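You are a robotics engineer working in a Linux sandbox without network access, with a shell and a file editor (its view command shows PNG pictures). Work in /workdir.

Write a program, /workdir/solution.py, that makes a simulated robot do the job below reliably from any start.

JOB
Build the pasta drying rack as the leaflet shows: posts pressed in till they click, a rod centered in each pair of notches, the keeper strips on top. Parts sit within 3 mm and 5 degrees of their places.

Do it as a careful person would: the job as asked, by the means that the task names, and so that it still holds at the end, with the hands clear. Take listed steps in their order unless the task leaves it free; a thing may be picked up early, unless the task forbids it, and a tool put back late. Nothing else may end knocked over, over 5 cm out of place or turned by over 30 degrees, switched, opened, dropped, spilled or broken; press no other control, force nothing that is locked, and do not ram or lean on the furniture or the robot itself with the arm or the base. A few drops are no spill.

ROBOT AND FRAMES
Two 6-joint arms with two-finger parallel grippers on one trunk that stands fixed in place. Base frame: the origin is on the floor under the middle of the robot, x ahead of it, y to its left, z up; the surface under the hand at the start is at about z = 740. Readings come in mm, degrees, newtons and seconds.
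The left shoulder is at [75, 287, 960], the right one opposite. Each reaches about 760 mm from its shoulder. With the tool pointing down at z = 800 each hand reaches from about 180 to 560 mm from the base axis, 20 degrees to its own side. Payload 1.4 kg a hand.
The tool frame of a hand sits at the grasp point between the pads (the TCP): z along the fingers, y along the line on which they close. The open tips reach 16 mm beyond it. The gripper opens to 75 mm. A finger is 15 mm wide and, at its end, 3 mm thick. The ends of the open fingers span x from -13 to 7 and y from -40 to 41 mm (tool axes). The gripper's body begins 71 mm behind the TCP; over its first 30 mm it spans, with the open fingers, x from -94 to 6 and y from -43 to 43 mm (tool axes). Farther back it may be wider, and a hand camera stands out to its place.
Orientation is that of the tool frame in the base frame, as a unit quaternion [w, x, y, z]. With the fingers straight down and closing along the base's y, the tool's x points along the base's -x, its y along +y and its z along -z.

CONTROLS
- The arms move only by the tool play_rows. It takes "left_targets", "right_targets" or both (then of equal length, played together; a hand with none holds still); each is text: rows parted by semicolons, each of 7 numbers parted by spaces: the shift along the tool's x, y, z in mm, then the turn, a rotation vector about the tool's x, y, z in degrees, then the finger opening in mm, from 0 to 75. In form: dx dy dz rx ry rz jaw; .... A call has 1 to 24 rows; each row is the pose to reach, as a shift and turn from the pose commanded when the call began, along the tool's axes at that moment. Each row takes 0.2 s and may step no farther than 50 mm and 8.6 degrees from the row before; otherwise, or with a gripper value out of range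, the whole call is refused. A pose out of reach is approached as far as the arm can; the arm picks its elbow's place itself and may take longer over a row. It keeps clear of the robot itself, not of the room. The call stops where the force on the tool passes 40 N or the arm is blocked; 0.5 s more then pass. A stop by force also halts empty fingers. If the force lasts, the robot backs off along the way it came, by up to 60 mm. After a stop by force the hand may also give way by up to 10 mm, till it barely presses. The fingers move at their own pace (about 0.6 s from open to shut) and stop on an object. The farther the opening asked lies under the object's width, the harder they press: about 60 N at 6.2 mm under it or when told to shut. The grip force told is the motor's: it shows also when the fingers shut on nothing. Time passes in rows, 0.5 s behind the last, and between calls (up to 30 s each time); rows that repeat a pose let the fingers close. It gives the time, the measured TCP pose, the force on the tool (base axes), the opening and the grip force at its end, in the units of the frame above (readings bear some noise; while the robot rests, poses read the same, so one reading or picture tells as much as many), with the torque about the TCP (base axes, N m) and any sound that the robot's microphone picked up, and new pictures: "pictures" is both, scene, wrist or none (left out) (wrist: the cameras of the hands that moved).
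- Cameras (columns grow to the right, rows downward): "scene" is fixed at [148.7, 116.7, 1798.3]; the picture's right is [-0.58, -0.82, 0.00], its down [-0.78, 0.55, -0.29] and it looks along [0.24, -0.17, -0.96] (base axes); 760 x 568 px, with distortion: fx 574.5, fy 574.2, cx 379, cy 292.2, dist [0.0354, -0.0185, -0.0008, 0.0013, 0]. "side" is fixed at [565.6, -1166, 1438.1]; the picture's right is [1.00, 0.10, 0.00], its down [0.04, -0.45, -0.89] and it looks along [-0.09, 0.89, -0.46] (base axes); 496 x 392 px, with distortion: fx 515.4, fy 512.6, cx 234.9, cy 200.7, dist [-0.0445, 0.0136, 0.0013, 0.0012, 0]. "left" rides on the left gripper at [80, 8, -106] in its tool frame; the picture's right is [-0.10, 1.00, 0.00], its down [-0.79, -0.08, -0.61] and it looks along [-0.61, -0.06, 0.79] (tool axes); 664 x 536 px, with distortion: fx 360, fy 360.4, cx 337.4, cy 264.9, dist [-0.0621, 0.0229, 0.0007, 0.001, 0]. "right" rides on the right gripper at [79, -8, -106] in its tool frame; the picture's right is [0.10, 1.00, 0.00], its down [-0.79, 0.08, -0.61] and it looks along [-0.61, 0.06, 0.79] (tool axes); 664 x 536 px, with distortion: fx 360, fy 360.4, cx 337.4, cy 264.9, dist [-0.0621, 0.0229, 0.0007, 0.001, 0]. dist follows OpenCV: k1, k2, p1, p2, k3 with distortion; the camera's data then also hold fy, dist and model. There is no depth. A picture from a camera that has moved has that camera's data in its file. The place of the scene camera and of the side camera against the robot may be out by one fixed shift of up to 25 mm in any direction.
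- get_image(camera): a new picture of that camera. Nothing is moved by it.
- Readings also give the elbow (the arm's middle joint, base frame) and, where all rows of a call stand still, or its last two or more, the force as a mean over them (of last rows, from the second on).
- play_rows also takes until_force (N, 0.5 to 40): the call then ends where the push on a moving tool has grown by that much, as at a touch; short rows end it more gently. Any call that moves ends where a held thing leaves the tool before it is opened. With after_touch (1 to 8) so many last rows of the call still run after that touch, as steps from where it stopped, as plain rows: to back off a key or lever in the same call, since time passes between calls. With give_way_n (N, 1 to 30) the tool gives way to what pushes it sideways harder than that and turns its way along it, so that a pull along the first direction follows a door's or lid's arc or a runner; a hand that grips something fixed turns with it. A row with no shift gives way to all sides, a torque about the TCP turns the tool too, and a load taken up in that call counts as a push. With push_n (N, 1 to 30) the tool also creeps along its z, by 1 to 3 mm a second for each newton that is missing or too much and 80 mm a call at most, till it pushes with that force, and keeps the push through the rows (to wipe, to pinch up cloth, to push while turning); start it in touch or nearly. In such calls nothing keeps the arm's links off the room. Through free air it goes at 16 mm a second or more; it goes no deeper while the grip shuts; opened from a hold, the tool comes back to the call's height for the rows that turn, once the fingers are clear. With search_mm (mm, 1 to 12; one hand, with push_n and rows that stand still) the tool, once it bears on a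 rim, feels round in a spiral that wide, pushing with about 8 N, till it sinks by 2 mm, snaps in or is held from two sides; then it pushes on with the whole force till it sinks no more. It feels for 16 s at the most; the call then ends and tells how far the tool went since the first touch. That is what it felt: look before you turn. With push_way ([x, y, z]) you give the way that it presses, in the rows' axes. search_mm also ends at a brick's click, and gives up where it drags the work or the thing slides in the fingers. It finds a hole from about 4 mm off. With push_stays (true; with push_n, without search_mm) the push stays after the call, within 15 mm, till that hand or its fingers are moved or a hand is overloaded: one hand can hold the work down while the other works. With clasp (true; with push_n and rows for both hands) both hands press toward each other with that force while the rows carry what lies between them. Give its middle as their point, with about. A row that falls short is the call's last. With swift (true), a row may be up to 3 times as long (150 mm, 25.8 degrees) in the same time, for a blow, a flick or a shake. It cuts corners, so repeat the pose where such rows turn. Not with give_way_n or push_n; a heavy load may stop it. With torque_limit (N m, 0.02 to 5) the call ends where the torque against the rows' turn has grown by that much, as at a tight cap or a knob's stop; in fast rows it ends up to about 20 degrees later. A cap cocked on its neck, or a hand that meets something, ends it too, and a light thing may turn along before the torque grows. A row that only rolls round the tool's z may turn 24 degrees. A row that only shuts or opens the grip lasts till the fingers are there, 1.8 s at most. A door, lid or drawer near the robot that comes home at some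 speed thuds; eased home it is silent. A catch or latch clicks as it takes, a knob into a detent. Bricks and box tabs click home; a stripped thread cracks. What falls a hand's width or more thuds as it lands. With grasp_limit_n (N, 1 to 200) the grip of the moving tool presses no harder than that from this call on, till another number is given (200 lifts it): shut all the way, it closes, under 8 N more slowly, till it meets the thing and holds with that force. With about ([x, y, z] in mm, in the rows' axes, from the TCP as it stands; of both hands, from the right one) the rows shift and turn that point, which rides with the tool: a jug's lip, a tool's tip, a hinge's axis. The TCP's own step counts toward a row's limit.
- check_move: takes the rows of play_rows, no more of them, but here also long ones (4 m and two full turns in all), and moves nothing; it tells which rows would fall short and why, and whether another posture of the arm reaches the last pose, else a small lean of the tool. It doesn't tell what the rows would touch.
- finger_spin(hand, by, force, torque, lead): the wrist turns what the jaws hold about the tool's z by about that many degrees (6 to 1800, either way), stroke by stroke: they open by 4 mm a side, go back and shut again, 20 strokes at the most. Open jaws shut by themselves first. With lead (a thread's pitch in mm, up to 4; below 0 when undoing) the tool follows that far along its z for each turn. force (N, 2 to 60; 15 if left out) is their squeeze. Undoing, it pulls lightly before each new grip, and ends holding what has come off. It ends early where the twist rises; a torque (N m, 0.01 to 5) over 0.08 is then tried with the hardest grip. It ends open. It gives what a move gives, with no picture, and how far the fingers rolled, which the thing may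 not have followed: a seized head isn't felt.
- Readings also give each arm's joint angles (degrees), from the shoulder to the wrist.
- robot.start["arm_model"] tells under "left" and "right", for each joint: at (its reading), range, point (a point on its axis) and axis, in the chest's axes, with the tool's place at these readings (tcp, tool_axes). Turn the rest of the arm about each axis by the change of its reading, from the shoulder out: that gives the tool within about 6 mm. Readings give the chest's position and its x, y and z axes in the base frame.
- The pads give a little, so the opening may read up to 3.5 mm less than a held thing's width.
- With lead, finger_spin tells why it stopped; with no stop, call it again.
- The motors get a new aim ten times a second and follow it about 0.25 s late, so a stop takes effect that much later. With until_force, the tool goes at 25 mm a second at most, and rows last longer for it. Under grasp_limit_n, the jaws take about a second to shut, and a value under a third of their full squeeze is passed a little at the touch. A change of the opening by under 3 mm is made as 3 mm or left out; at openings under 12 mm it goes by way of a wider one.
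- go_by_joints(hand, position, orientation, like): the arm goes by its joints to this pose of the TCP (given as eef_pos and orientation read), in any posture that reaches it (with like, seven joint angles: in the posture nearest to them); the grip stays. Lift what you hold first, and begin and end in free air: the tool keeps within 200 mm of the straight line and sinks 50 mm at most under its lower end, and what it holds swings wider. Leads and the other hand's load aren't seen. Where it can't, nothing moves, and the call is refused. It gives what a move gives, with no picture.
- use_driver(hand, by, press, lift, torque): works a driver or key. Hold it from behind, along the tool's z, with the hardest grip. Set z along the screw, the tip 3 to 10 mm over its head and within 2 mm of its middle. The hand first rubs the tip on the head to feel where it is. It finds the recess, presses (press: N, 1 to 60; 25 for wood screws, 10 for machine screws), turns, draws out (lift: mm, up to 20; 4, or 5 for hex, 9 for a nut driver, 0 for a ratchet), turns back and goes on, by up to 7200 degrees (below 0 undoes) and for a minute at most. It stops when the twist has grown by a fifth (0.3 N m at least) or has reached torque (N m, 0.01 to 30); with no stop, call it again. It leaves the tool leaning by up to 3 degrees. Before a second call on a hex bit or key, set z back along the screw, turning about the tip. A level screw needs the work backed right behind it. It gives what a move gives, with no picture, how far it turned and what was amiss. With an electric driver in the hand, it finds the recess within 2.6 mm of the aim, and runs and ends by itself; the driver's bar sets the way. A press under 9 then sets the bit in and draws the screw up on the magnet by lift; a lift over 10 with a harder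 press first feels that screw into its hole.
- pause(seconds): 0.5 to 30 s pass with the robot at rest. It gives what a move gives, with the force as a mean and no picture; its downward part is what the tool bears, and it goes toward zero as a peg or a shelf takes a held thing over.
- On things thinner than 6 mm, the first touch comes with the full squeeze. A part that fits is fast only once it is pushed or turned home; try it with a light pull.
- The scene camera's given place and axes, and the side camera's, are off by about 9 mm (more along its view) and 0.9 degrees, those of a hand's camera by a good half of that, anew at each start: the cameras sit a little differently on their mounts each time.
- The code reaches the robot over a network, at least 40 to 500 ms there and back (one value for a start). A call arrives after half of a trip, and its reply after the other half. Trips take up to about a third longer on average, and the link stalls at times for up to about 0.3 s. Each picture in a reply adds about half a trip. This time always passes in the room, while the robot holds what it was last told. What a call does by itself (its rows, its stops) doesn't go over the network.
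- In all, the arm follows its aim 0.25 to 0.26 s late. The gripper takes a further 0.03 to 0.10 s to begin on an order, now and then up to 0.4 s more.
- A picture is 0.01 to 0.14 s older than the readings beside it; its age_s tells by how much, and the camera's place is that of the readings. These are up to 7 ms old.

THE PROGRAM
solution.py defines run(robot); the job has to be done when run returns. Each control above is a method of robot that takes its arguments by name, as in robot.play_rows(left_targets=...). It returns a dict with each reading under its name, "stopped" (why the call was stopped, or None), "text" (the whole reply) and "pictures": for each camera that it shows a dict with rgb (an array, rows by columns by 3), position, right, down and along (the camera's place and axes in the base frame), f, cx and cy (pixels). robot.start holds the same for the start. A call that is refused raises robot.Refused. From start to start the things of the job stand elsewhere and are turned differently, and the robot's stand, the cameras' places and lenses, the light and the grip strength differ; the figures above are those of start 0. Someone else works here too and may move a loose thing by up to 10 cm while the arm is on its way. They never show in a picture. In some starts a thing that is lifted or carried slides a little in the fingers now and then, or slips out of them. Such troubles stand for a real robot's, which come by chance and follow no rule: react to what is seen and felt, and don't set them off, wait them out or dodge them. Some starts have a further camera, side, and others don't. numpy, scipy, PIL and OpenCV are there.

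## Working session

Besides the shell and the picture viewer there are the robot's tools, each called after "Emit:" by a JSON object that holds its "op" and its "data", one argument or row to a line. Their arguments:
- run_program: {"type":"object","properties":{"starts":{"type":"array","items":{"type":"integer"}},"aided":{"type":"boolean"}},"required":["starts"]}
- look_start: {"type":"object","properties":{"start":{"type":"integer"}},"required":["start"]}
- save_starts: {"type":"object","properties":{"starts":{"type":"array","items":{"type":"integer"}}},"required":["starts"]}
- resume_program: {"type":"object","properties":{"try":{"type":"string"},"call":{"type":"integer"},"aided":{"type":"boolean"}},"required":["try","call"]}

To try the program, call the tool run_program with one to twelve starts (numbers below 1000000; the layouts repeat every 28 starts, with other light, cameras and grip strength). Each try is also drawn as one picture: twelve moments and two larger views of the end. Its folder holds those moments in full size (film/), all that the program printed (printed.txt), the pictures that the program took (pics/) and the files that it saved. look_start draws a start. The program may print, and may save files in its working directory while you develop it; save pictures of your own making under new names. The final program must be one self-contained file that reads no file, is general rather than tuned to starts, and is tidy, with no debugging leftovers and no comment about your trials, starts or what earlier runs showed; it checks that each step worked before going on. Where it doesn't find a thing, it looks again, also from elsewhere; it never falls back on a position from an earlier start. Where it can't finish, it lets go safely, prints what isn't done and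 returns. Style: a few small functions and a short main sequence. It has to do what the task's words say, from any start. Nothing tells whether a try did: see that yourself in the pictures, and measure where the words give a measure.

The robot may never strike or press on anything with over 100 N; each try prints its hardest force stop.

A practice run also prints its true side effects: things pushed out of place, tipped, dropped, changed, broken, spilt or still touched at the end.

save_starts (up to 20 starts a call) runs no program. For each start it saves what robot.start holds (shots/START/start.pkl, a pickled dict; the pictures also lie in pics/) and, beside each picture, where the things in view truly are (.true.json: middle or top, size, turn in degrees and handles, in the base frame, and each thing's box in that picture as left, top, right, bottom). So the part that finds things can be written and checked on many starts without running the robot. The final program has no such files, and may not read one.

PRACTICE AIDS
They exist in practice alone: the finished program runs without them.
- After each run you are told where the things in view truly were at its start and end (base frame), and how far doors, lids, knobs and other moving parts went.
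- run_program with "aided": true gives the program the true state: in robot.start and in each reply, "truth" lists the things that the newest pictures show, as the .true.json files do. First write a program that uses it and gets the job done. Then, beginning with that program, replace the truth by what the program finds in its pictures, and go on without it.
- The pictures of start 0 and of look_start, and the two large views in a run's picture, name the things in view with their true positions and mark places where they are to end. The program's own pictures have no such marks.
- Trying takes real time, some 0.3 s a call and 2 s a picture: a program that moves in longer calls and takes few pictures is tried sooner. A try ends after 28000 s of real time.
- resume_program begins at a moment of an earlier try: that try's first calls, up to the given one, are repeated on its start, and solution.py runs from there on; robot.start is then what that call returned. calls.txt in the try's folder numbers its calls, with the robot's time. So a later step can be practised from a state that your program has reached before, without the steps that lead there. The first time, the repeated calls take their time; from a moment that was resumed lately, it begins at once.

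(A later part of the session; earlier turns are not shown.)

```bash
cd /workdir; cat src/a_geometry.py src/b_shapes.py src/c_estimate.py
```

```text
"""Builds the pasta drying rack: posts, rails, rods, keeper strips.

One estimate holds the poses of all parts and the errors of both arms and all cameras. Every
picture refines it, by fitting the edges of the parts' models. Units: mm, degrees, newtons.
"""
import copy
import itertools
from collections import namedtuple

import cv2
import numpy as np
from numpy.linalg import inv, norm
from scipy.spatial.distance import cdist
from scipy.spatial.transform import Rotation

X, Y, Z = np.eye(3)
RANDOM = np.random.default_rng(0)


class Trouble(Exception):
    """A step did not work out."""


# ---------------------------------------------------------------- geometry

def pose(at=(0, 0, 0), turn=(0, 0, 0)):
    T = np.eye(4)
    T[:3, :3], T[:3, 3] = Rotation.from_rotvec(np.array(turn, float), degrees=True).as_matrix(), at
    return T


def turned(*turn):
    return pose(turn=turn)


def shifted(*at):
    return pose(at)


def turn_of(T):
    return Rotation.from_matrix(T[:3, :3]).as_rotvec(degrees=True)


def offset(A, B):
    """Shift and turn from pose A to pose B, in A's axes."""
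    D = inv(A) @ B
    return np.r_[D[:3, 3], turn_of(D)]


def apply(T, points):
    return np.asarray(points) @ np.swapaxes(T[..., :3, :3], -1, -2) + (T[..., None, :3, 3] if T.ndim > 2 else T[:3, 3])


def unit(v):
    return v / np.maximum(norm(v, axis=-1, keepdims=True), 1e-9)


def ramp(x, low, high):
    return np.clip((x - low) / (high - low), 0, 1)


def between(A, B, n):
    """n poses on the straight way from A to B, ending at B."""
    d = offset(A, B)
    return np.array([A @ pose(d[:3] * f, d[3:] * f) for f in np.arange(1, n + 1) / n])


# ---------------------------------------------------------------- the arm's links

LINKS = [((0, 0, 0), 2), ((20, 0, 0), 1), ((0, 0, 264), 1), ((245, 0, 60), 1), ((74, 0, 0), 2), ((0, 0, 0), 0)]
TOOL = pose((166.3, 0, -44), (0, 90, 0))
JOINT_LOW = np.array([-110, -88, -62, -88, -88, -118])
JOINT_HIGH = np.array([110, 118, 85, 88, 88, 118])


def link_poses(q):
    """Poses of the six links and the tool, seen from the shoulder, for one or many postures."""
    q = np.radians(q)
    T, out = np.eye(4), []
    for k, (at, axis) in enumerate(LINKS):
        i, j = (axis + 1) % 3, (axis + 2) % 3
        L = np.tile(np.eye(4), q.shape[:-1] + (1, 1))
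        L[..., :3, 3] = at
        L[..., i, i] = L[..., j, j] = np.cos(q[..., k])
        L[..., j, i], L[..., i, j] = np.sin(q[..., k]), -np.sin(q[..., k])
        T = T @ L
        out.append(T)
    return np.array(out + [T @ TOOL])


def joint_angles(T):
    """Postures for one or many tool poses, seen from the shoulder; nan beyond the arm's length."""
    x, z = T[..., :3, 0], T[..., :3, 2]
    wrist = T[..., :3, 3] - 44 * x - 166.3 * z
    swing = np.arctan2(wrist[..., 1], wrist[..., 0])
    ahead = np.stack([np.cos(swing), np.sin(swing), 0 * swing], -1)
    left = np.cross(Z, ahead)
    yaw = np.arcsin(np.clip((z * left).sum(-1), -1, 1))
    pitch = np.arctan2(-z[..., 2], (z * ahead).sum(-1))
    r = (wrist * ahead).sum(-1) - 20 - 74 * np.cos(pitch)
    h = wrist[..., 2] + 74 * np.sin(pitch)
    d, upper, fore = np.hypot(r, h), 264, np.hypot(245, 60)
    with np.errstate(invalid='ignore'):
        lift = np.pi / 2 - np.arctan2(h, r) - np.arccos((upper ** 2 + d ** 2 - fore ** 2) / (2 * upper * d))
        bend = np.pi / 2 + np.arctan2(60, 245) - np.arccos((upper ** 2 + fore ** 2 - d ** 2) / (2 * upper * fore))
    up = ahead * np.sin(pitch)[..., None] + Z * np.cos(pitch)[..., None]
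    roll = np.arctan2((T[..., :3, 1] * up).sum(-1), -(x * up).sum(-1))
    return np.degrees(np.stack([swing, lift, bend, pitch - lift - bend, yaw, roll], -1))


def leeway(q):
    """Degrees left to the nearest joint limit."""
    return np.nan_to_num(np.minimum(q - JOINT_LOW, JOINT_HIGH - q), nan=-90).min(-1)


def jacobian(q, point=(0, 0, 0)):
    """How far a point, given in the tool's axes, goes for each joint's turn (mm per rad)."""
    links = link_poses(q)
    point = (links[6] @ [*point, 1])[..., :3]
    return np.stack([np.cross(T[..., :3, axis], point - T[..., :3, 3]) for T, (_, axis) in zip(links, LINKS)], -1)


# ---------------------------------------------------------------- models of the things

TABLE = 740                 # height of the table top
SPAN, GAUGE = 160, 62       # the posts' places along and across the base
DECK = 26.7                 # top of the base over the table
TENON, BARREL, PIN = 16, 190, 42
HOLDER = 24                 # height of the block that the posts come in
CRADLE = 18                 # height of the rods' middles as they come
PITCH = 32                  # from notch to notch
UP = turned(0, -90, 0)      # stands a thing on its end
RAIL_LEVEL = DECK + BARREL
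SEATS = {'post': [shifted(x, y, DECK) @ UP for y in (GAUGE, -GAUGE) for x in (SPAN, -SPAN)],
         'rail': [shifted(0, y, RAIL_LEVEL + 11) for y in (-GAUGE, GAUGE)],
         'rod': [pose((PITCH * k, 0, RAIL_LEVEL + 16), 90 * Z) for k in range(-4, 5)],
         'strip': [shifted(0, y, RAIL_LEVEL + 28) for y in (-GAUGE, GAUGE)]}
OUTLINE, CREASE, HOLE = range(3)


class Shape:
    """Edges for fitting to pictures, and solids that hide and obstruct. The long axis is x."""

    def __init__(self, kind):
        self.kind = kind
        self.edges = np.zeros((0, 13))      # point, tangent, normals of the two faces, sort
        self.rings = np.zeros((0, 3))       # round bodies: x, radius, slope
        self.solids = np.zeros((0, 7))      # low corner, high corner, round or not

    def line(self, a, b, face, other, margin=1.5):
        a, way = np.array(a, float), np.subtract(b, a)
        steps = np.linspace(margin, norm(way) - margin, max(2, int(norm(way) / (2 if norm(way) < 30 else 4))))
        self.edges = np.r_[self.edges, [[*(a + s * unit(way)), *unit(way), *face, *other, OUTLINE] for s in steps]]

    def circle(self, middle, radius, face, sort):
        for angle in range(0, 360, 15):
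            out = apply(pose(turn=face * angle), Y)
            side = -out if sort == HOLE else out
            self.edges = np.r_[self.edges, [[*(middle + radius * out), *np.cross(face, out), *face, *side, sort]]]

    def solid(self, low, high, round_=False):
        self.solids = np.r_[self.solids, [[*low, *high, round_]]]
        return self

    def box(self, low, high):
        ends, axes = np.array([low, high], float), np.eye(3)
        for i, u, v in itertools.product(range(3), (0, 1), (0, 1)):
            j, k = (i + 1) % 3, (i + 2) % 3
            corner = axes[j] * ends[u] + axes[k] * ends[v]
            self.line(*(corner + axes[i] * ends), axes[j] * (2 * u - 1), axes[k] * (2 * v - 1))
        return self.solid(low, high)

    def barrel(self, x0, x1, r0, r1=None):
        r1, n = r1 or r0, max(2, int((x1 - x0) / 3))
        f = (np.arange(n) + .5) / n
        self.rings = np.r_[self.rings, np.c_[x0 + f * (x1 - x0), r0 + f * (r1 - r0), np.full(n, (r1 - r0) / (x1 - x0))]]
        return self.solid((x0, -min(r0, r1), -min(r0, r1)), (x1, min(r0, r1), min(r0, r1)), True)

    def balls(self):
        if self.kind == 'post':
            return np.r_[beads((6 - TENON, 0, 0), (BARREL + PIN - 6, 0, 0), 6), beads((8, 0, 0), (BARREL - 8, 0, 0), 12)]
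        length, width = self.solids[:, 3:5].max(0)
        return beads((width - length, 0, 0), (length - width, 0, 0), width + 1)

    def seen_from(self, eye):
        """Points, tangents, outward directions and sorts of the edges that face the eye."""
        at, tangent, face, other = np.split(self.edges[:, :12], 4, 1)
        sort, view = self.edges[:, 12].astype(int), unit(eye - at)
        a, b = (view * face).sum(1), (view * other).sum(1)
        out = np.where((sort == HOLE)[:, None], other, face + other)
        sort = np.where((sort == OUTLINE) & (np.minimum(a, b) > .02), CREASE, sort)
        keep = np.choose(sort, [np.maximum(a, b) > .1, np.minimum(a, b) > .1, a > .2])
        found = [(at[keep], tangent[keep], out[keep], sort[keep])]
        x, radius, slope = self.rings.T
        for sign in (-1, 1):
            graze = np.arccos(np.clip((radius + slope * (eye[0] - x)) / norm(eye[1:]), -1, 1))
            angle = np.arctan2(eye[2], eye[1]) + sign * graze
            out = np.c_[0 * x, np.cos(angle), np.sin(angle)]
            found.append((out * radius[:, None] + np.outer(x, X), X + out * slope[:, None], out, np.full(len(x), OUTLINE)))
        return [np.concatenate(column) for column in zip(*found)]

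    def hides(self, points, eye):
        way = eye - points
        way[np.abs(way) < 1e-6] = 1e-6
        hidden = np.zeros(len(points), bool)
        for *corners, round_ in self.solids:
            a, b = (np.add(corners[:3], .4) - points) / way, (np.add(corners[3:], -.4) - points) / way
            enter, leave = np.minimum(a, b).max(1), np.maximum(a, b).min(1)
            if round_:
                square = (way[:, 1:] ** 2).sum(1)
                middle = -(points[:, 1:] * way[:, 1:]).sum(1) / square
                half = middle ** 2 - ((points[:, 1:] ** 2).sum(1) - (corners[5] - .4) ** 2) / square
                half = np.sign(half) * np.sqrt(np.abs(half))
                enter, leave = np.maximum(enter, middle - half), np.minimum(leave, middle + half)
            hidden |= (leave > enter) & (leave > 0) & (enter < 1)
        return hidden


def base_shape():
    shape = Shape('base').box((-180, -85, 3), (180, 85, DECK))
    for x, y in itertools.product((-SPAN, SPAN), (-GAUGE, GAUGE)):
        shape.circle(np.array([x, y, DECK]), 6.25, Z, HOLE)
    return shape


def post_shape():
    shape = Shape('post').barrel(-TENON, 0, 6).barrel(0, BARREL, 11)
    shape.barrel(BARREL, BARREL + PIN - 6, 6).barrel(BARREL + PIN - 6, BARREL + PIN, 6, 3.5)
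    for x, radius, face in ((-TENON, 6, -X), (0, 11, -X), (BARREL, 11, X), (BARREL + PIN, 3.5, X)):
        shape.circle(x * X, radius, face, OUTLINE)
    return shape


def rail_shape():
    shape = Shape('rail').solid((-180, -11, -11), (180, 11, -1))
    cuts = [-180] + [PITCH * k + e * 6.5 for k in range(-4, 5) for e in (-1, 1)] + [180]
    for a, b in zip(cuts[::2], cuts[1::2]):
        shape.solid((a, -11, -1), (b, 11, 11))
    for e in (-1, 1):
        shape.line((-180, 11 * e, -11), (180, 11 * e, -11), -Z, e * Y)
        for f in (-1, 1):
            shape.line((180 * e, -11, 11 * f), (180 * e, 11, 11 * f), f * Z, e * X)
            shape.line((180 * e, 11 * f, -11), (180 * e, 11 * f, 11), e * X, f * Y)
            shape.circle(np.array([SPAN * e, 0, 11 * f]), 6.55, f * Z, HOLE)
        for k, (a, b) in enumerate(zip(cuts, cuts[1:])):
            shape.line((a, 11 * e, (11, -1)[k % 2]), (b, 11 * e, (11, -1)[k % 2]), Z, e * Y, 3)
            for x, face in ((a, X), (b, -X)) if k % 2 else ():
                shape.line((x, 11 * e, -1), (x, 11 * e, 9), face, e * Y)
    return shape


def rod_shape():
    shape = Shape('rod').barrel(-110, 110, 6)
    for face in (-X, X):
        shape.circle(110 * face, 6, face, OUTLINE)
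    return shape


def strip_shape():
    shape = Shape('strip').box((-180, -11, -6), (180, 11, 6))
    for x, face in itertools.product((-SPAN, SPAN), (-Z, Z)):
        shape.circle(x * X + 6 * face, 6.5, face, HOLE)
    return shape


def holder_shape():
    return Shape('holder').box((-135, -35, 0), (135, 35, HOLDER))


def beads(a, b, radius, last_radius=None):
    """Balls (x, y, z, radius) in a row from a to b."""
    ends = np.array([[*a, radius], [*b, last_radius or radius]], float)
    return np.linspace(*ends, int(norm(np.subtract(b, a)) / ends[:, 3].mean() / 1.1) + 2)


# The robot's body as balls: on the links by their numbers, on the hand, and on a finger, whose pad is at y = 0.
LINK_BALLS = [(1, beads((0, 0, 130), (0, 0, 264), 45)),
              (2, beads((20, 0, 45), (245, 0, 60), 42, 38)),
              (3, beads((74, 0, 0), (74, 0, 60), 39))]
FIRST_OF_WRIST, FIRST_OF_HAND = np.cumsum([len(balls) for _, balls in LINK_BALLS])[1:]
HAND_BALLS = np.concatenate([beads((-44, 0, -170), (-44, 0, -110), 33),
                             *[beads((x, -32, -86), (x, 32, -86), 19) for x in (-79, -56, -32, -9)],
                             beads((-10, 0, -125), (70, 0, -115), 12), [[85, 0, -113, 24], [-78, 0, -108, 20]]])
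FINGER_BALLS = np.concatenate([beads((3, 1, 13.5), (3, 2, -4), 2.5, 3.5), beads((-5, 1, 13.5), (-12, 2, -4), 2.5, 3.5),
                               beads((1, 3, -10), (-3, 12, -64), 5, 13), beads((-13, 3, -10), (-74, 12, -66), 5, 13),
                               beads((-16, 5, -28), (-38, 12, -64), 8, 13)])
FINGER_CORNERS = np.array([(x, y, z) for xs, ys, z in (((-7, 6), (0, 3), 16), ((-85, 7), (0, 21), -71))
                           for x in xs for y in ys])


# ---------------------------------------------------------------- the estimate

class Estimate:
    """An extended Kalman filter. Its members own the unknowns, it keeps their covariance."""

    def __init__(self):
        self.covariance, self.members = np.zeros((0, 0)), []

    def add(self, member, doubt):
        n = len(self.covariance)
        self.members.append(member)
        self.covariance = np.pad(self.covariance, (0, len(doubt)))
        index = np.arange(n, n + len(doubt))
        self.fade(index, 0, doubt)
        return index

    def fade(self, index, keep, doubt):
        """Keep that share of what is known of these unknowns, and add doubt."""
        self.covariance[index] *= keep
        self.covariance[:, index] *= keep
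        self.covariance[index, index] += np.square(doubt) + 1e-8

    def correct(self, change):
        for member in self.members:
            member.correct(change[member.index])


class Frame:
    """A pose with six unknowns (shift and turn in its own axes), riding on its parent."""

    def __init__(self, estimate, local, doubt, parent=None):
        self.estimate, self.local, self.parent = estimate, local, parent
        self.index = estimate.add(self, np.broadcast_to(doubt, 6))

    def pose(self):
        return self.parent.pose() @ self.local if self.parent else self.local

    def put(self, T, doubt, parent=None):
        self.local, self.parent = inv(parent.pose()) @ T if parent else T, parent
        self.estimate.fade(self.index, 0, doubt)

    def blur(self, doubt, about=np.zeros(3)):
        """Allow for a shift, and a turn about this point, that may have happened unseen."""
        G = np.block([[np.eye(3), np.radians(np.cross(np.eye(3), about))], [np.zeros((3, 3)), np.eye(3)]]) * doubt
        self.estimate.covariance[np.ix_(self.index, self.index)] += G @ G.T

    def correct(self, change):
        self.local = self.local @ pose(change[:3], change[3:])

    def slopes(self, points, ways):
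        """How far points that ride on this frame go along these ways, for each unknown."""
        T = self.pose()
        J = self.parent.slopes(points, ways) if self.parent else np.zeros((len(points), len(self.estimate.covariance)))
        J[:, self.index] += np.c_[ways @ T[:3, :3], np.radians(np.cross(points - T[:3, 3], ways)) @ T[:3, :3]]
        return J


class Part(Frame):
    def __init__(self, estimate, shape):
        super().__init__(estimate, turned(0, 0, 90), 0)
        self.shape, self.kind = shape, shape.kind
        self.known = False      # whether the pose can be trusted
        self.seat = None        # the place in the rack that it fills
        self.clicked = False

    def lose(self):
        self.put(self.pose(), 0, None if isinstance(self.parent, Arm) else self.parent)
        self.known = False


class Arm:
    """An arm's readings and commands, and the unknown errors between its readings and its true joints."""
    SLACK = .05

    def __init__(self, estimate, name, start):
        self.estimate, self.name, self.side = estimate, name, 1 if name == 'left' else -1
        self.root = shifted(60, 300 * self.side, 960)
        self.rest = np.array([40 * self.side, -35, 15, 60, 0, 0.])
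        self.shoulder = Frame(estimate, self.root, [9, 9, 9, .5, .5, .5])
        doubt = np.r_[1, 1.3, 1.3, 3, 3, 2,                  # zero points
                      0, .25, .2, .25, .2, .1,               # sag
                      .15, .05, .05, .05, .06, .06,          # backlash
                      [self.SLACK] * 6]                      # the rest, anew in each posture
        self.errors, self.index = np.zeros(24), estimate.add(self, doubt)
        self.friction = np.array([.22, .65, .55, .55, .45, .28])
        self.lead = np.zeros(6)         # by how much the command leads the readings
        self.way, self.bias = np.zeros(6), np.zeros(6)
        self.q, self.command, self.held = None, None, None
        self.read(start)
        self.opening = self.width
        mount = inv(self.root @ link_poses(self.q)[6]) @ camera_pose(start['pictures'][name])
        self.camera = Frame(estimate, mount, [4, 4, 4, .4, .4, .4], self)

    def read(self, reply):
        angles = np.delete(reply[self.name + '_joint angles'], 2) - [0, 0, 90, 0, 90, 0]
        q = angles * [-self.side, 1, 1, 1, self.side, -self.side]
        miss = reply[self.name + '_eef_pos'] - (self.root @ link_poses(q)[6])[:3, 3]
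        J = np.radians(jacobian(q))
        q = q + J.T @ np.linalg.solve(J @ J.T + 3 * np.eye(3), miss)
        if self.q is not None:
            keep = np.exp(-np.abs(q - self.q).max() / 15)
            self.errors[18:] *= keep
            self.estimate.fade(self.index[18:], keep, self.SLACK * np.sqrt(1 - keep ** 2))
        if self.command is not None:
            self.lead = joint_angles(inv(self.root) @ self.command) - q
        self.q, self.width = q, reply[self.name + '_gripper_width']
        self.force = np.array(reply.get(self.name + '_mean force', reply[self.name + '_contact_force']))  # DEV
        self.basis = self.error_basis(q, np.clip(self.lead / self.friction, -1, 1))
        self.correct(0)

    @staticmethod
    def error_basis(q, way):
        weight = -jacobian(q, (-35, 0, -110))[2] / [1, 400, 300, 120, 60, 20]
        return np.c_[np.eye(6), np.diag(weight), np.diag(way), np.eye(6)]

    def correct(self, change):
        self.errors = self.errors + change
        self.joints = self.q + self.basis @ self.errors
        self.links = link_poses(self.joints)

    def pose(self):
        return self.shoulder.local @ self.links[6]

    def slopes(self, points, ways):
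        J = self.shoulder.slopes(points, ways)
        for k, (T, (_, axis)) in enumerate(zip(self.shoulder.local @ self.links, LINKS)):
            J[:, self.index] += np.outer(np.radians(np.cross(points - T[:3, 3], ways) @ T[:3, axis]), self.basis[k])
        return J

    def posture(self, T):
        """True joint angles that bring the tool to T."""
        return joint_angles(inv(self.shoulder.local) @ T)

    def reading(self, joints, way=np.zeros(6)):
        """What the joints will read when they truly have these angles."""
        return joints - self.error_basis(joints, way) @ self.errors

    @staticmethod
    def yielding(joints, force, point=(0, 0, 0)):
        """By how much the soft joints give way when a point on the tool bears down with this force."""
        return -force * jacobian(joints, point)[..., 2, :] / STIFFNESS

    def balls(self, joints=None, opening=None, root=None):
        """Middles (postures, balls, 3) and radii of the balls that make up the arm; the hand's come last."""
        root = self.shoulder.local if root is None else root
        links = root @ link_poses(np.atleast_2d(self.joints if joints is None else joints))
        finger = FINGER_BALLS + [0, (self.width if opening is None else opening) / 2, 0, 0]
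        groups = LINK_BALLS + [(6, np.r_[HAND_BALLS, finger, finger * [1, -1, 1, 1]])]
        return (np.concatenate([apply(links[k], balls[:, :3]) for k, balls in groups], 1),
                np.concatenate([balls[:, 3] for _, balls in groups]))

    def bulk(self, postures, opening=None, cargo=True):
        """The same for the arm together with what it holds."""
        middles, radii = self.balls(postures, opening or max(self.width, self.opening))
        if cargo and self.held:
            balls = self.held.shape.balls()
            carried = self.shoulder.local @ link_poses(postures)[6] @ self.held.local
            middles, radii = np.concatenate([middles, apply(carried, balls[:, :3])], 1), np.r_[radii, balls[:, 3]]
        return middles, radii

    def all_balls(self, joints=None):
        """Rows of x, y, z and radius."""
        middles, radii = self.balls(joints)
        return np.c_[middles.reshape(-1, 3), np.tile(radii, len(middles))]


# ---------------------------------------------------------------- pictures

def camera_pose(picture):
    T = shifted(*picture['position'])
    T[:3, :3] = Rotation.from_matrix(np.c_[picture['right'], picture['down'], picture['along']]).as_matrix()
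    return T


def project(picture, camera, points):
    local = apply(inv(camera), points)
    x, y = np.clip(local[:, :2] / np.maximum(local[:, 2:], 1e-3), -3, 3).T
    k1, k2, p1, p2 = picture.get('dist', np.zeros(4))[:4]
    r2 = x * x + y * y
    gain = 1 + k1 * np.minimum(r2, 2.5) + k2 * np.minimum(r2, 2.5) ** 2
    return np.c_[picture['cx'] + picture['f'] * (x * gain + 2 * p1 * x * y + p2 * (r2 + 2 * x * x)),
                 picture['cy'] + picture.get('fy', picture['f']) * (y * gain + p1 * (r2 + 2 * y * y) + 2 * p2 * x * y)]
```

```bash
cd /workdir; cat src/d_views.py src/e_finding.py
```

```text
def warmth(colour):
    """Well above zero for wood, about zero for the robot and the paper, below it for the table."""
    return (colour[..., 0] - colour[..., 1:].mean(-1)) / (colour.mean(-1) + 12)


def edge_candidates(image, pixels, normals, sorts, reach):
    """Places along each normal that look like the expected edge, and how much so."""
    steps, along = np.arange(-reach - 4, reach + 4.01, .5), normals[:, ::-1] * [1, -1]
    profile = 0
    for k in (-1, 0, 1):
        at = ((pixels + k * along)[:, None] + steps[:, None] * normals[:, None]).astype(np.float32)
        profile = profile + cv2.remap(image, at, None, cv2.INTER_LINEAR, borderMode=cv2.BORDER_REPLICATE) / 3

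    def beside(values, k):
        return values[:, 8 + k:len(steps) - 8 + k]

    change = norm(profile[:, 4:] + profile[:, 3:-1] - profile[:, 1:-3] - profile[:, :-4], axis=2) / 2
    far_in, inward, step, outward, far_out = [beside(np.pad(change, ((0, 0), (2, 2))), k) for k in range(-2, 3)]
    peak = (step > inward) & (step >= np.max([far_in, outward, far_out], 0))
    warm, light = warmth(profile), profile.mean(2)
    warm_in, warm_out, light_in, light_out = beside(warm, -4), beside(warm, 4), beside(light, -4), beside(light, 4)
    contrast = 2 * step / (light_in + light_out + 30)
    on_wood = ramp(contrast, .06, .2) * ramp(warm_out, .04, .14)
    on_other = ramp(warm_in - warm_out, .08, .3) * ramp(warm_out, .3, .1) * ramp(contrast, .04, .12)
    hole = ramp((light_in - light_out) / (light_in + 5), .1, .35)
    like = peak * ramp(warm_in, .04, .14) * np.choose(sorts[:, None], [np.maximum(on_other, .5 * on_wood), .6 * on_wood, hole])
    where = steps[8:-8] + .25 * peak * (inward - outward) / np.minimum(inward - 2 * step + outward, -1e-3)
    best = np.argsort(-like, 1)[:, :max(3, reach // 3)]
    return np.take_along_axis(where, best, 1), np.take_along_axis(like, best, 1)


def nearest_edges(where, like, width):
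    trust = like * np.exp(-where ** 2 / (2 * width ** 2))
    pick = np.arange(len(where)), trust.argmax(1)
    return where[pick], trust[pick]


def best_guess(A, done, where, like, weight):
    """The best of many corrections, each drawn by taking a few of the edge candidates at their word.

    A tells how far the edges move for unknowns of unit doubt; done is the correction made so far.
    """
    U, size, V = np.linalg.svd(A, full_matrices=False)
    n = max(1, int((np.abs(U * size).max(0) > .4).sum()))
    B, prior = U[:, :n] * size[:n], -V[:n] @ done
    guesses = [np.zeros((1, n)), prior[None]]
    for _ in range(25):
        drawn, doubt = np.tile(prior, (12, 1)), np.eye(n)
        for _ in range(min(n + 4, 20)):
            spread = ((B @ doubt) * B).sum(1)
            appeal = like.max(1) * weight * np.minimum(spread, 25) * (spread > .5)
            if appeal.sum() <= 0:
                break
            k = RANDOM.choice(len(appeal), p=appeal / appeal.sum())
            miss = where[k] - (drawn @ B[k])[:, None]
            odds = np.log(like[k] + 1e-9) - miss ** 2 / (2 * spread[k] + 1) + RANDOM.gumbel(size=miss.shape)
            gain = doubt @ B[k] / (spread[k] + .3)
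            drawn = drawn + np.outer(miss[np.arange(12), odds.argmax(1)] * (odds.max(1) > -5), gain)
            doubt = doubt - np.outer(gain, doubt @ B[k])
        guesses.append(drawn)

    def merit(guess):
        return (nearest_edges(where - (B @ guess)[:, None], like, 1.2)[1] * weight).sum() - ((guess - prior) ** 2).sum()

    def polished(guess):
        for width in (2, 1.5, 1, 1):
            miss, trust = nearest_edges(where - (B @ guess)[:, None], like, width)
            weighted = B.T * trust * weight
            guess = np.linalg.solve(np.eye(n) + weighted @ B, prior + weighted @ (miss + B @ guess))
        return guess

    return V[:n].T @ max(map(polished, sorted(np.vstack(guesses), key=merit)[-8:]), key=merit)


def in_sight(points, eye, balls, parts):
    """Which points are not behind these balls or parts."""
    rays, middles = points - eye, balls[:, :3] - eye
    abreast = unit(rays) @ middles.T
    along = np.clip(abreast, 0, norm(rays, axis=1)[:, None])
    seen = ((middles ** 2).sum(1) - 2 * along * abreast + along ** 2 > (balls[:, 3] + 5) ** 2).all(1)
    for part in parts:
        back = inv(part.pose())
        seen[seen] = ~part.shape.hides(apply(back, points[seen]), apply(back, eye))
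    return seen


class View:
    """One picture, taken with the robot standing as it does now."""

    def __init__(self, world, name, picture):
        self.world, self.picture, self.camera = world, picture, world.cameras[name]
        self.image = picture['rgb'].astype(np.float32)
        self.open = np.pad(np.ones(np.subtract(self.image.shape[:2], 10), np.uint8), 5)
        if name in world.arms:
            self.mask_hand(world.arms[name])
        self.balls = np.concatenate([arm.all_balls() for arm in world.arms.values() if arm.name != name])

    def mask_hand(self, arm):
        doubt = np.sqrt(np.diag(self.world.estimate.covariance)[arm.camera.index[:3]].max())
        finger = FINGER_CORNERS + Y * arm.width / 2
        body = list(itertools.product((-94, 6), (-50, 50), (-71, -100)))
        for corners in (finger, finger * [1, -1, 1], body):
            hull = cv2.convexHull(project(self.picture, arm.camera.local, corners).astype(np.int32))
            cv2.polylines(cv2.fillPoly(self.open, [hull], 0), [hull], True, 0, int(8 + 12 * doubt))

    def shows(self, points, parts=()):
        """Which points are in the picture and not behind the robot or these parts."""
        camera = self.camera.pose()
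        column, row = np.clip(project(self.picture, camera, points), 0, np.subtract(self.open.shape[::-1], 1)).astype(int).T
        seen = self.open[row, column] > 0
        seen[seen] = in_sight(points[seen], camera[:3, 3], self.balls, parts)
        return seen

    def edges(self, parts):
        """The parts' visible edge points: pixel, outward normal, sort, owner, weight and slopes by the unknowns."""
        camera, found = self.camera.pose(), []
        for k, part in enumerate(parts):
            T = part.pose()
            at, tangent, out, sort = part.shape.seen_from(apply(inv(T), camera[:3, 3]))
            found.append((apply(T, at), tangent @ T[:3, :3].T, out @ T[:3, :3].T, sort, np.full(len(at), k)))
        found = [np.concatenate(column) for column in zip(*found)]
        seen = self.shows(found[0], [part for part in self.world.parts if part.known or part in parts])
        at, tangent, out, sort, owner = [column[seen] for column in found]
        pixels = project(self.picture, camera, at)
        G = np.stack([project(self.picture, camera, at + .1 * axis) - pixels for axis in (X, Y, Z)], 2) * 10
        along = np.einsum('nij,nj->ni', G, tangent)
        normals = unit(along)[:, ::-1] * [1, -1]
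        normals *= np.where(np.einsum('ni,nij,nj->n', normals, G, out) < 0, -1, 1)[:, None]
        ways = np.einsum('ni,nij->nj', normals, G)
        J = self.camera.slopes(at, -ways)
        for k, part in enumerate(parts):
            J[owner == k] += part.slopes(at[owner == k], ways[owner == k])
        return pixels, normals, sort, owner, np.minimum(1, norm(along, axis=1) * .75), J

    def fit(self, parts, least=.45, farthest=70):
        """Correct the estimate by this picture, unless too few edges are found.

        Returns for each part how many of its edge points should show and how many do, and whether that was enough.
        """
        estimate = self.world.estimate
        S = np.linalg.cholesky(estimate.covariance + 1e-9 * np.eye(len(estimate.covariance)))
        done = np.zeros(len(S))
        for turn in range(4):
            pixels, normals, sorts, owner, weight, J = self.edges(parts)
            if len(pixels) < 10:
                estimate.correct(-S @ done)
                return np.zeros((len(parts), 2)), False
            A = J @ S
            spread = np.percentile(norm(A, axis=1), 98)
            reach = int(np.clip(3 * spread, 4, min(farthest, (70, 25, 4, 4)[turn])))
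            where, like = edge_candidates(self.image, pixels, normals, sorts, reach)
            change = best_guess(A, done, where, like, weight) if turn < 2 and spread > 1 else 0 * done
            worth = weight / np.maximum(1, np.bincount(owner, weight) / 100)[owner]
            for width in (1.5, 1, .8):
                miss, trust = nearest_edges(where - (A @ change)[:, None], like, width)
                weighted = A.T * trust * worth
                H = np.eye(len(done)) + weighted @ A
                change = np.linalg.solve(H, weighted @ (miss + A @ change) - done)
            done += change
            estimate.correct(S @ change)
        hit = (trust > .12) & (np.abs(miss) < 1.3)
        due = weight * (sorts != CREASE)
        tally = np.stack([np.bincount(owner, w, len(parts)) for w in (due, due * hit)], 1)
        self.last = pixels, hit, done  # DEV
        if tally[:, 1].sum() < least * max(tally[:, 0].sum(), 25):
            estimate.correct(-S @ done)
            return tally, False
        estimate.covariance = S @ np.linalg.solve(H, S.T)
        return tally, True


# ---------------------------------------------------------------- finding things

CELL, CELLS = 3, 520        # the chart: a picture redrawn as if seen from above
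CHART = np.stack(np.meshgrid(*[(np.arange(CELLS) - CELLS // 2) * CELL + middle for middle in (500, 50)]), -1)
SIZE = {'base': (360, 170), 'holder': (270, 70), 'post': (BARREL, 22), 'rail': (360, 22), 'rod': (220, 12), 'strip': (360, 22)}
RESTS = {'base': [(0, 20)], 'holder': [(0, 20)],    # heights of a lying part's origin, and from there to its outline
         'post': [(11, 0), (DECK + 11, 0)], 'rail': [(11, 4), (CRADLE + 17, 4)], 'strip': [(6, 3)],
         'rod': [(CRADLE, 0), (6, 0), (DECK + 6, 0)]}


def colours(view, points):
    pixels = project(view.picture, view.camera.pose(), points.reshape(-1, 3)).reshape(-1, points.shape[-2], 2)
    return cv2.remap(view.image * view.open[..., None], pixels.astype(np.float32), None, cv2.INTER_LINEAR)


def wood_chart(view, height):
    """Whether each cell at this height shows wood that is not accounted for (1), the table (-1), or neither."""
    points, eye = np.dstack([CHART, np.full((CELLS, CELLS), height)]), view.camera.pose()[:3, 3]
    warm = warmth(colours(view, points))
    wood = (ramp(warm, .03, .13) - ramp(-warm, .1, .25)).astype(np.float32)
    behind = eye + (points[wood > 0] - eye) * (eye[2] - TABLE) / (eye[2] - height)
    wood[wood > 0] *= view.shows(behind, [part for part in view.world.parts if part.known])
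    return wood


def bars(view, length, width, height):
    """The poses at this height where the picture looks most like a wooden bar of this size."""
    wood, peaks = wood_chart(view, height), []

    def mean(image, size, *middles):
        blurred = cv2.blur(image, tuple(int(s / CELL / 2) * 2 + 1 for s in size))
        return sum(np.roll(blurred, (-round(v / CELL), -round(u / CELL)), (0, 1)) for u, v in middles)

    for angle in range(0, 180, 2):
        turn = cv2.getRotationMatrix2D((CELLS // 2, CELLS // 2), angle, 1)
        image = cv2.warpAffine(wood, turn, (CELLS, CELLS))
        merit = (mean(image, (length - 6, width - 6), (0, 0))
                 - .3 * mean(image, (length - 20, 9), (0, width / 2 + 10), (0, -width / 2 - 10))
                 + .1 * mean(image, (15, width - 6), (length / 2 - 9, 0), (-length / 2 + 9, 0))
                 - .2 * mean(image, (15, width - 6), (length / 2 + 9, 0), (-length / 2 - 9, 0)))
        for row, column in np.argwhere((merit > 1.2) & (merit == cv2.dilate(merit, np.ones((9, 41))))):
            peaks.append((merit[row, column], *CHART[0, 0] + cv2.invertAffineTransform(turn) @ [column, row, 1] * CELL, angle))
    found = []
    for merit, x, y, angle in sorted(peaks, reverse=True):
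        if all((np.abs(apply(inv(T), (x, y, height))[:2]) > (length / 2, width)).any() for T in found):
            found.append(pose((x, y, height), angle * Z))
            print('   peak', round(merit, 2), found[-1][:3, 3], angle, round(notched(view, found[-1]), 3))  # DEV
    return found[:4]


def notched(view, T):
    """How strongly the brightness along a bar waves with the notches' pitch."""
    along = np.arange(-4.5 * PITCH, 4.5 * PITCH, 2)
    points = np.array([apply(T, np.c_[along, 0 * along + y, 0 * along]) for y in range(-12, 13, 4)])
    colour = colours(view, points)
    warm = warmth(colour) > .05
    light = np.log(colour.mean(2) + 5)
    wave = (light - cv2.blur(light, (PITCH // 2, 1))) * warm
    return np.abs(wave @ np.exp(2j * np.pi * along / PITCH)).mean() / max(warm.sum(1).max(), 1)


def guesses(view, part):
    """Groups of poses that the part may have, with their doubt and parent, the likeliest first."""
    world = view.world
    if part.pose()[2, 3] > 0:
        yield [part.pose()], [3, 3, 3, 0, 1, 1] if part.kind in ('post', 'rod') else [3, 3, .5, .3, .2, 1], part.parent
    if part.kind == 'post':
        sockets = [(world.holder, shifted(x, 0, HOLDER) @ UP) for x in (-105, -35, 35, 105)]
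        for parent, socket in sockets + [(world.base, seat) for seat in SEATS['post']]:
            T = parent.pose() @ socket
            if parent.known and not any(p.known and norm(offset(T, p.pose())[:3]) < 20 for p in world.of_kind('post')):
                yield [T], [.3 if parent is world.holder else 2, .5, .5, 0, .7, .7], parent
    for middle, above in RESTS[part.kind]:
        for T in bars(view, *SIZE[part.kind], TABLE + middle + above):
            T = shifted(0, 0, -above) @ T
            T = T if T[:3, 0] @ part.pose()[:3, 0] > 0 else T @ turned(0, 0, 180)
            poses = [T @ turned(0, 0, way) @ shifted(-BARREL / 2, 0, 0) for way in (0, 180)] if part.kind == 'post' else [T]
            if part.kind not in ('rail', 'strip') or (notched(view, shifted(0, 0, above) @ T) > .04) == (part.kind == 'rail'):
                yield poses, [40, 40, .3, .1, .1, 5], None


def find(view, part):
    last = part.pose(), 0, part.parent

    def fit(T, least):
        part.put(T, doubt, parent)
        reach = 5 * view.picture['f'] / norm(T[:3, 3] - view.camera.pose()[:3, 3])
        due, seen = view.fit([part], least, int(reach) + 3)[0][0]
        print('   fit', part.kind, round(due), round(seen / max(due, 1), 2))  # DEV
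        return seen / max(due, 25)

    for poses, doubt, parent in guesses(view, part):
        part.known = fit(max(poses, key=lambda T: fit(T, 2)) if poses[1:] else poses[0], .65) >= .65
        if part.known:
            return True
        part.put(*last)
    return False


def find_fixtures(view):
    """Note the table's edges, what lies beyond them, and the leaflet."""
    world, points = view.world, np.dstack([CHART, np.full((CELLS, CELLS), TABLE)])
    colour = colours(view, points)

    def largest(mask, grain):
        _, labels, stats, _ = cv2.connectedComponentsWithStats(cv2.morphologyEx(mask.astype(np.uint8), cv2.MORPH_OPEN, np.ones((grain, grain))))
        return (labels > 0) & (labels == 1 + np.argmax(np.r_[stats[1:, cv2.CC_STAT_AREA], 0]))

    table = largest(warmth(colour) < -.2, 3)
    if table.sum() < 5000:
        raise Trouble('the table is not in sight')
    table = (warmth(colour) < -.2) & (colour.mean(2) < 1.4 * np.median(colour[table].mean(1)))
    table = cv2.morphologyEx(table.astype(np.uint8), cv2.MORPH_OPEN, np.ones((5, 5))) > 0
    (front, right), (back, left) = world.table = np.percentile(CHART[table], (.1, 99.9), axis=0)
    world.fixtures.update(back=(np.eye(4), (back, -1500, 0), (1500, 1500, 2000)),
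                          left=(np.eye(4), (front, left, 0), (1500, 1500, 2000)),
                          right=(np.eye(4), (front, -1500, 0), (1500, right, TABLE + 150)))
    paper = (np.abs(warmth(colour)) < .15) & (colour.mean(2) > 1.2 * np.median(colour[table].mean(1)))
    paper &= ((CHART > world.table[0] + (200, 50)) & (CHART < world.table[1] - (15, 50))).all(2)
    paper[paper] = view.shows(points[paper])
    paper = largest(cv2.morphologyEx(paper.astype(np.uint8), cv2.MORPH_CLOSE, np.ones((3, 3))), 2)
    if paper.sum() > 1500:
        hull = cv2.approxPolyDP(cv2.convexHull(CHART[paper].astype(np.float32)), 8, True)[:, 0]
        a, b = max(zip(hull, np.roll(hull, -1, 0)), key=lambda side: side[0][1] - side[1][1])
        foot = pose((*(a + b) / 2, TABLE), np.degrees(np.arctan2(b[0] - a[0], a[1] - b[1])) * Z)
        world.fixtures['leaflet'] = foot @ turned(0, 25, 0), (0, -norm(a - b) / 2 - 10, 0), (150, norm(a - b) / 2 + 10, 330)


def cradle(world):
    """The rods that lie in their cradle, and its pose; x runs along the rods."""
    rods = [rod for rod in world.of_kind('rod') if rod.known and not rod.parent and abs(rod.pose()[2, 3] - TABLE - CRADLE) < 4]
    if not rods:
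        return rods, None
    along = rods[0].pose()[:3, 0]
    return rods, pose(np.mean([rod.pose()[:3, 3] for rod in rods], 0), np.degrees(np.arctan2(along[1], along[0])) * Z)
```

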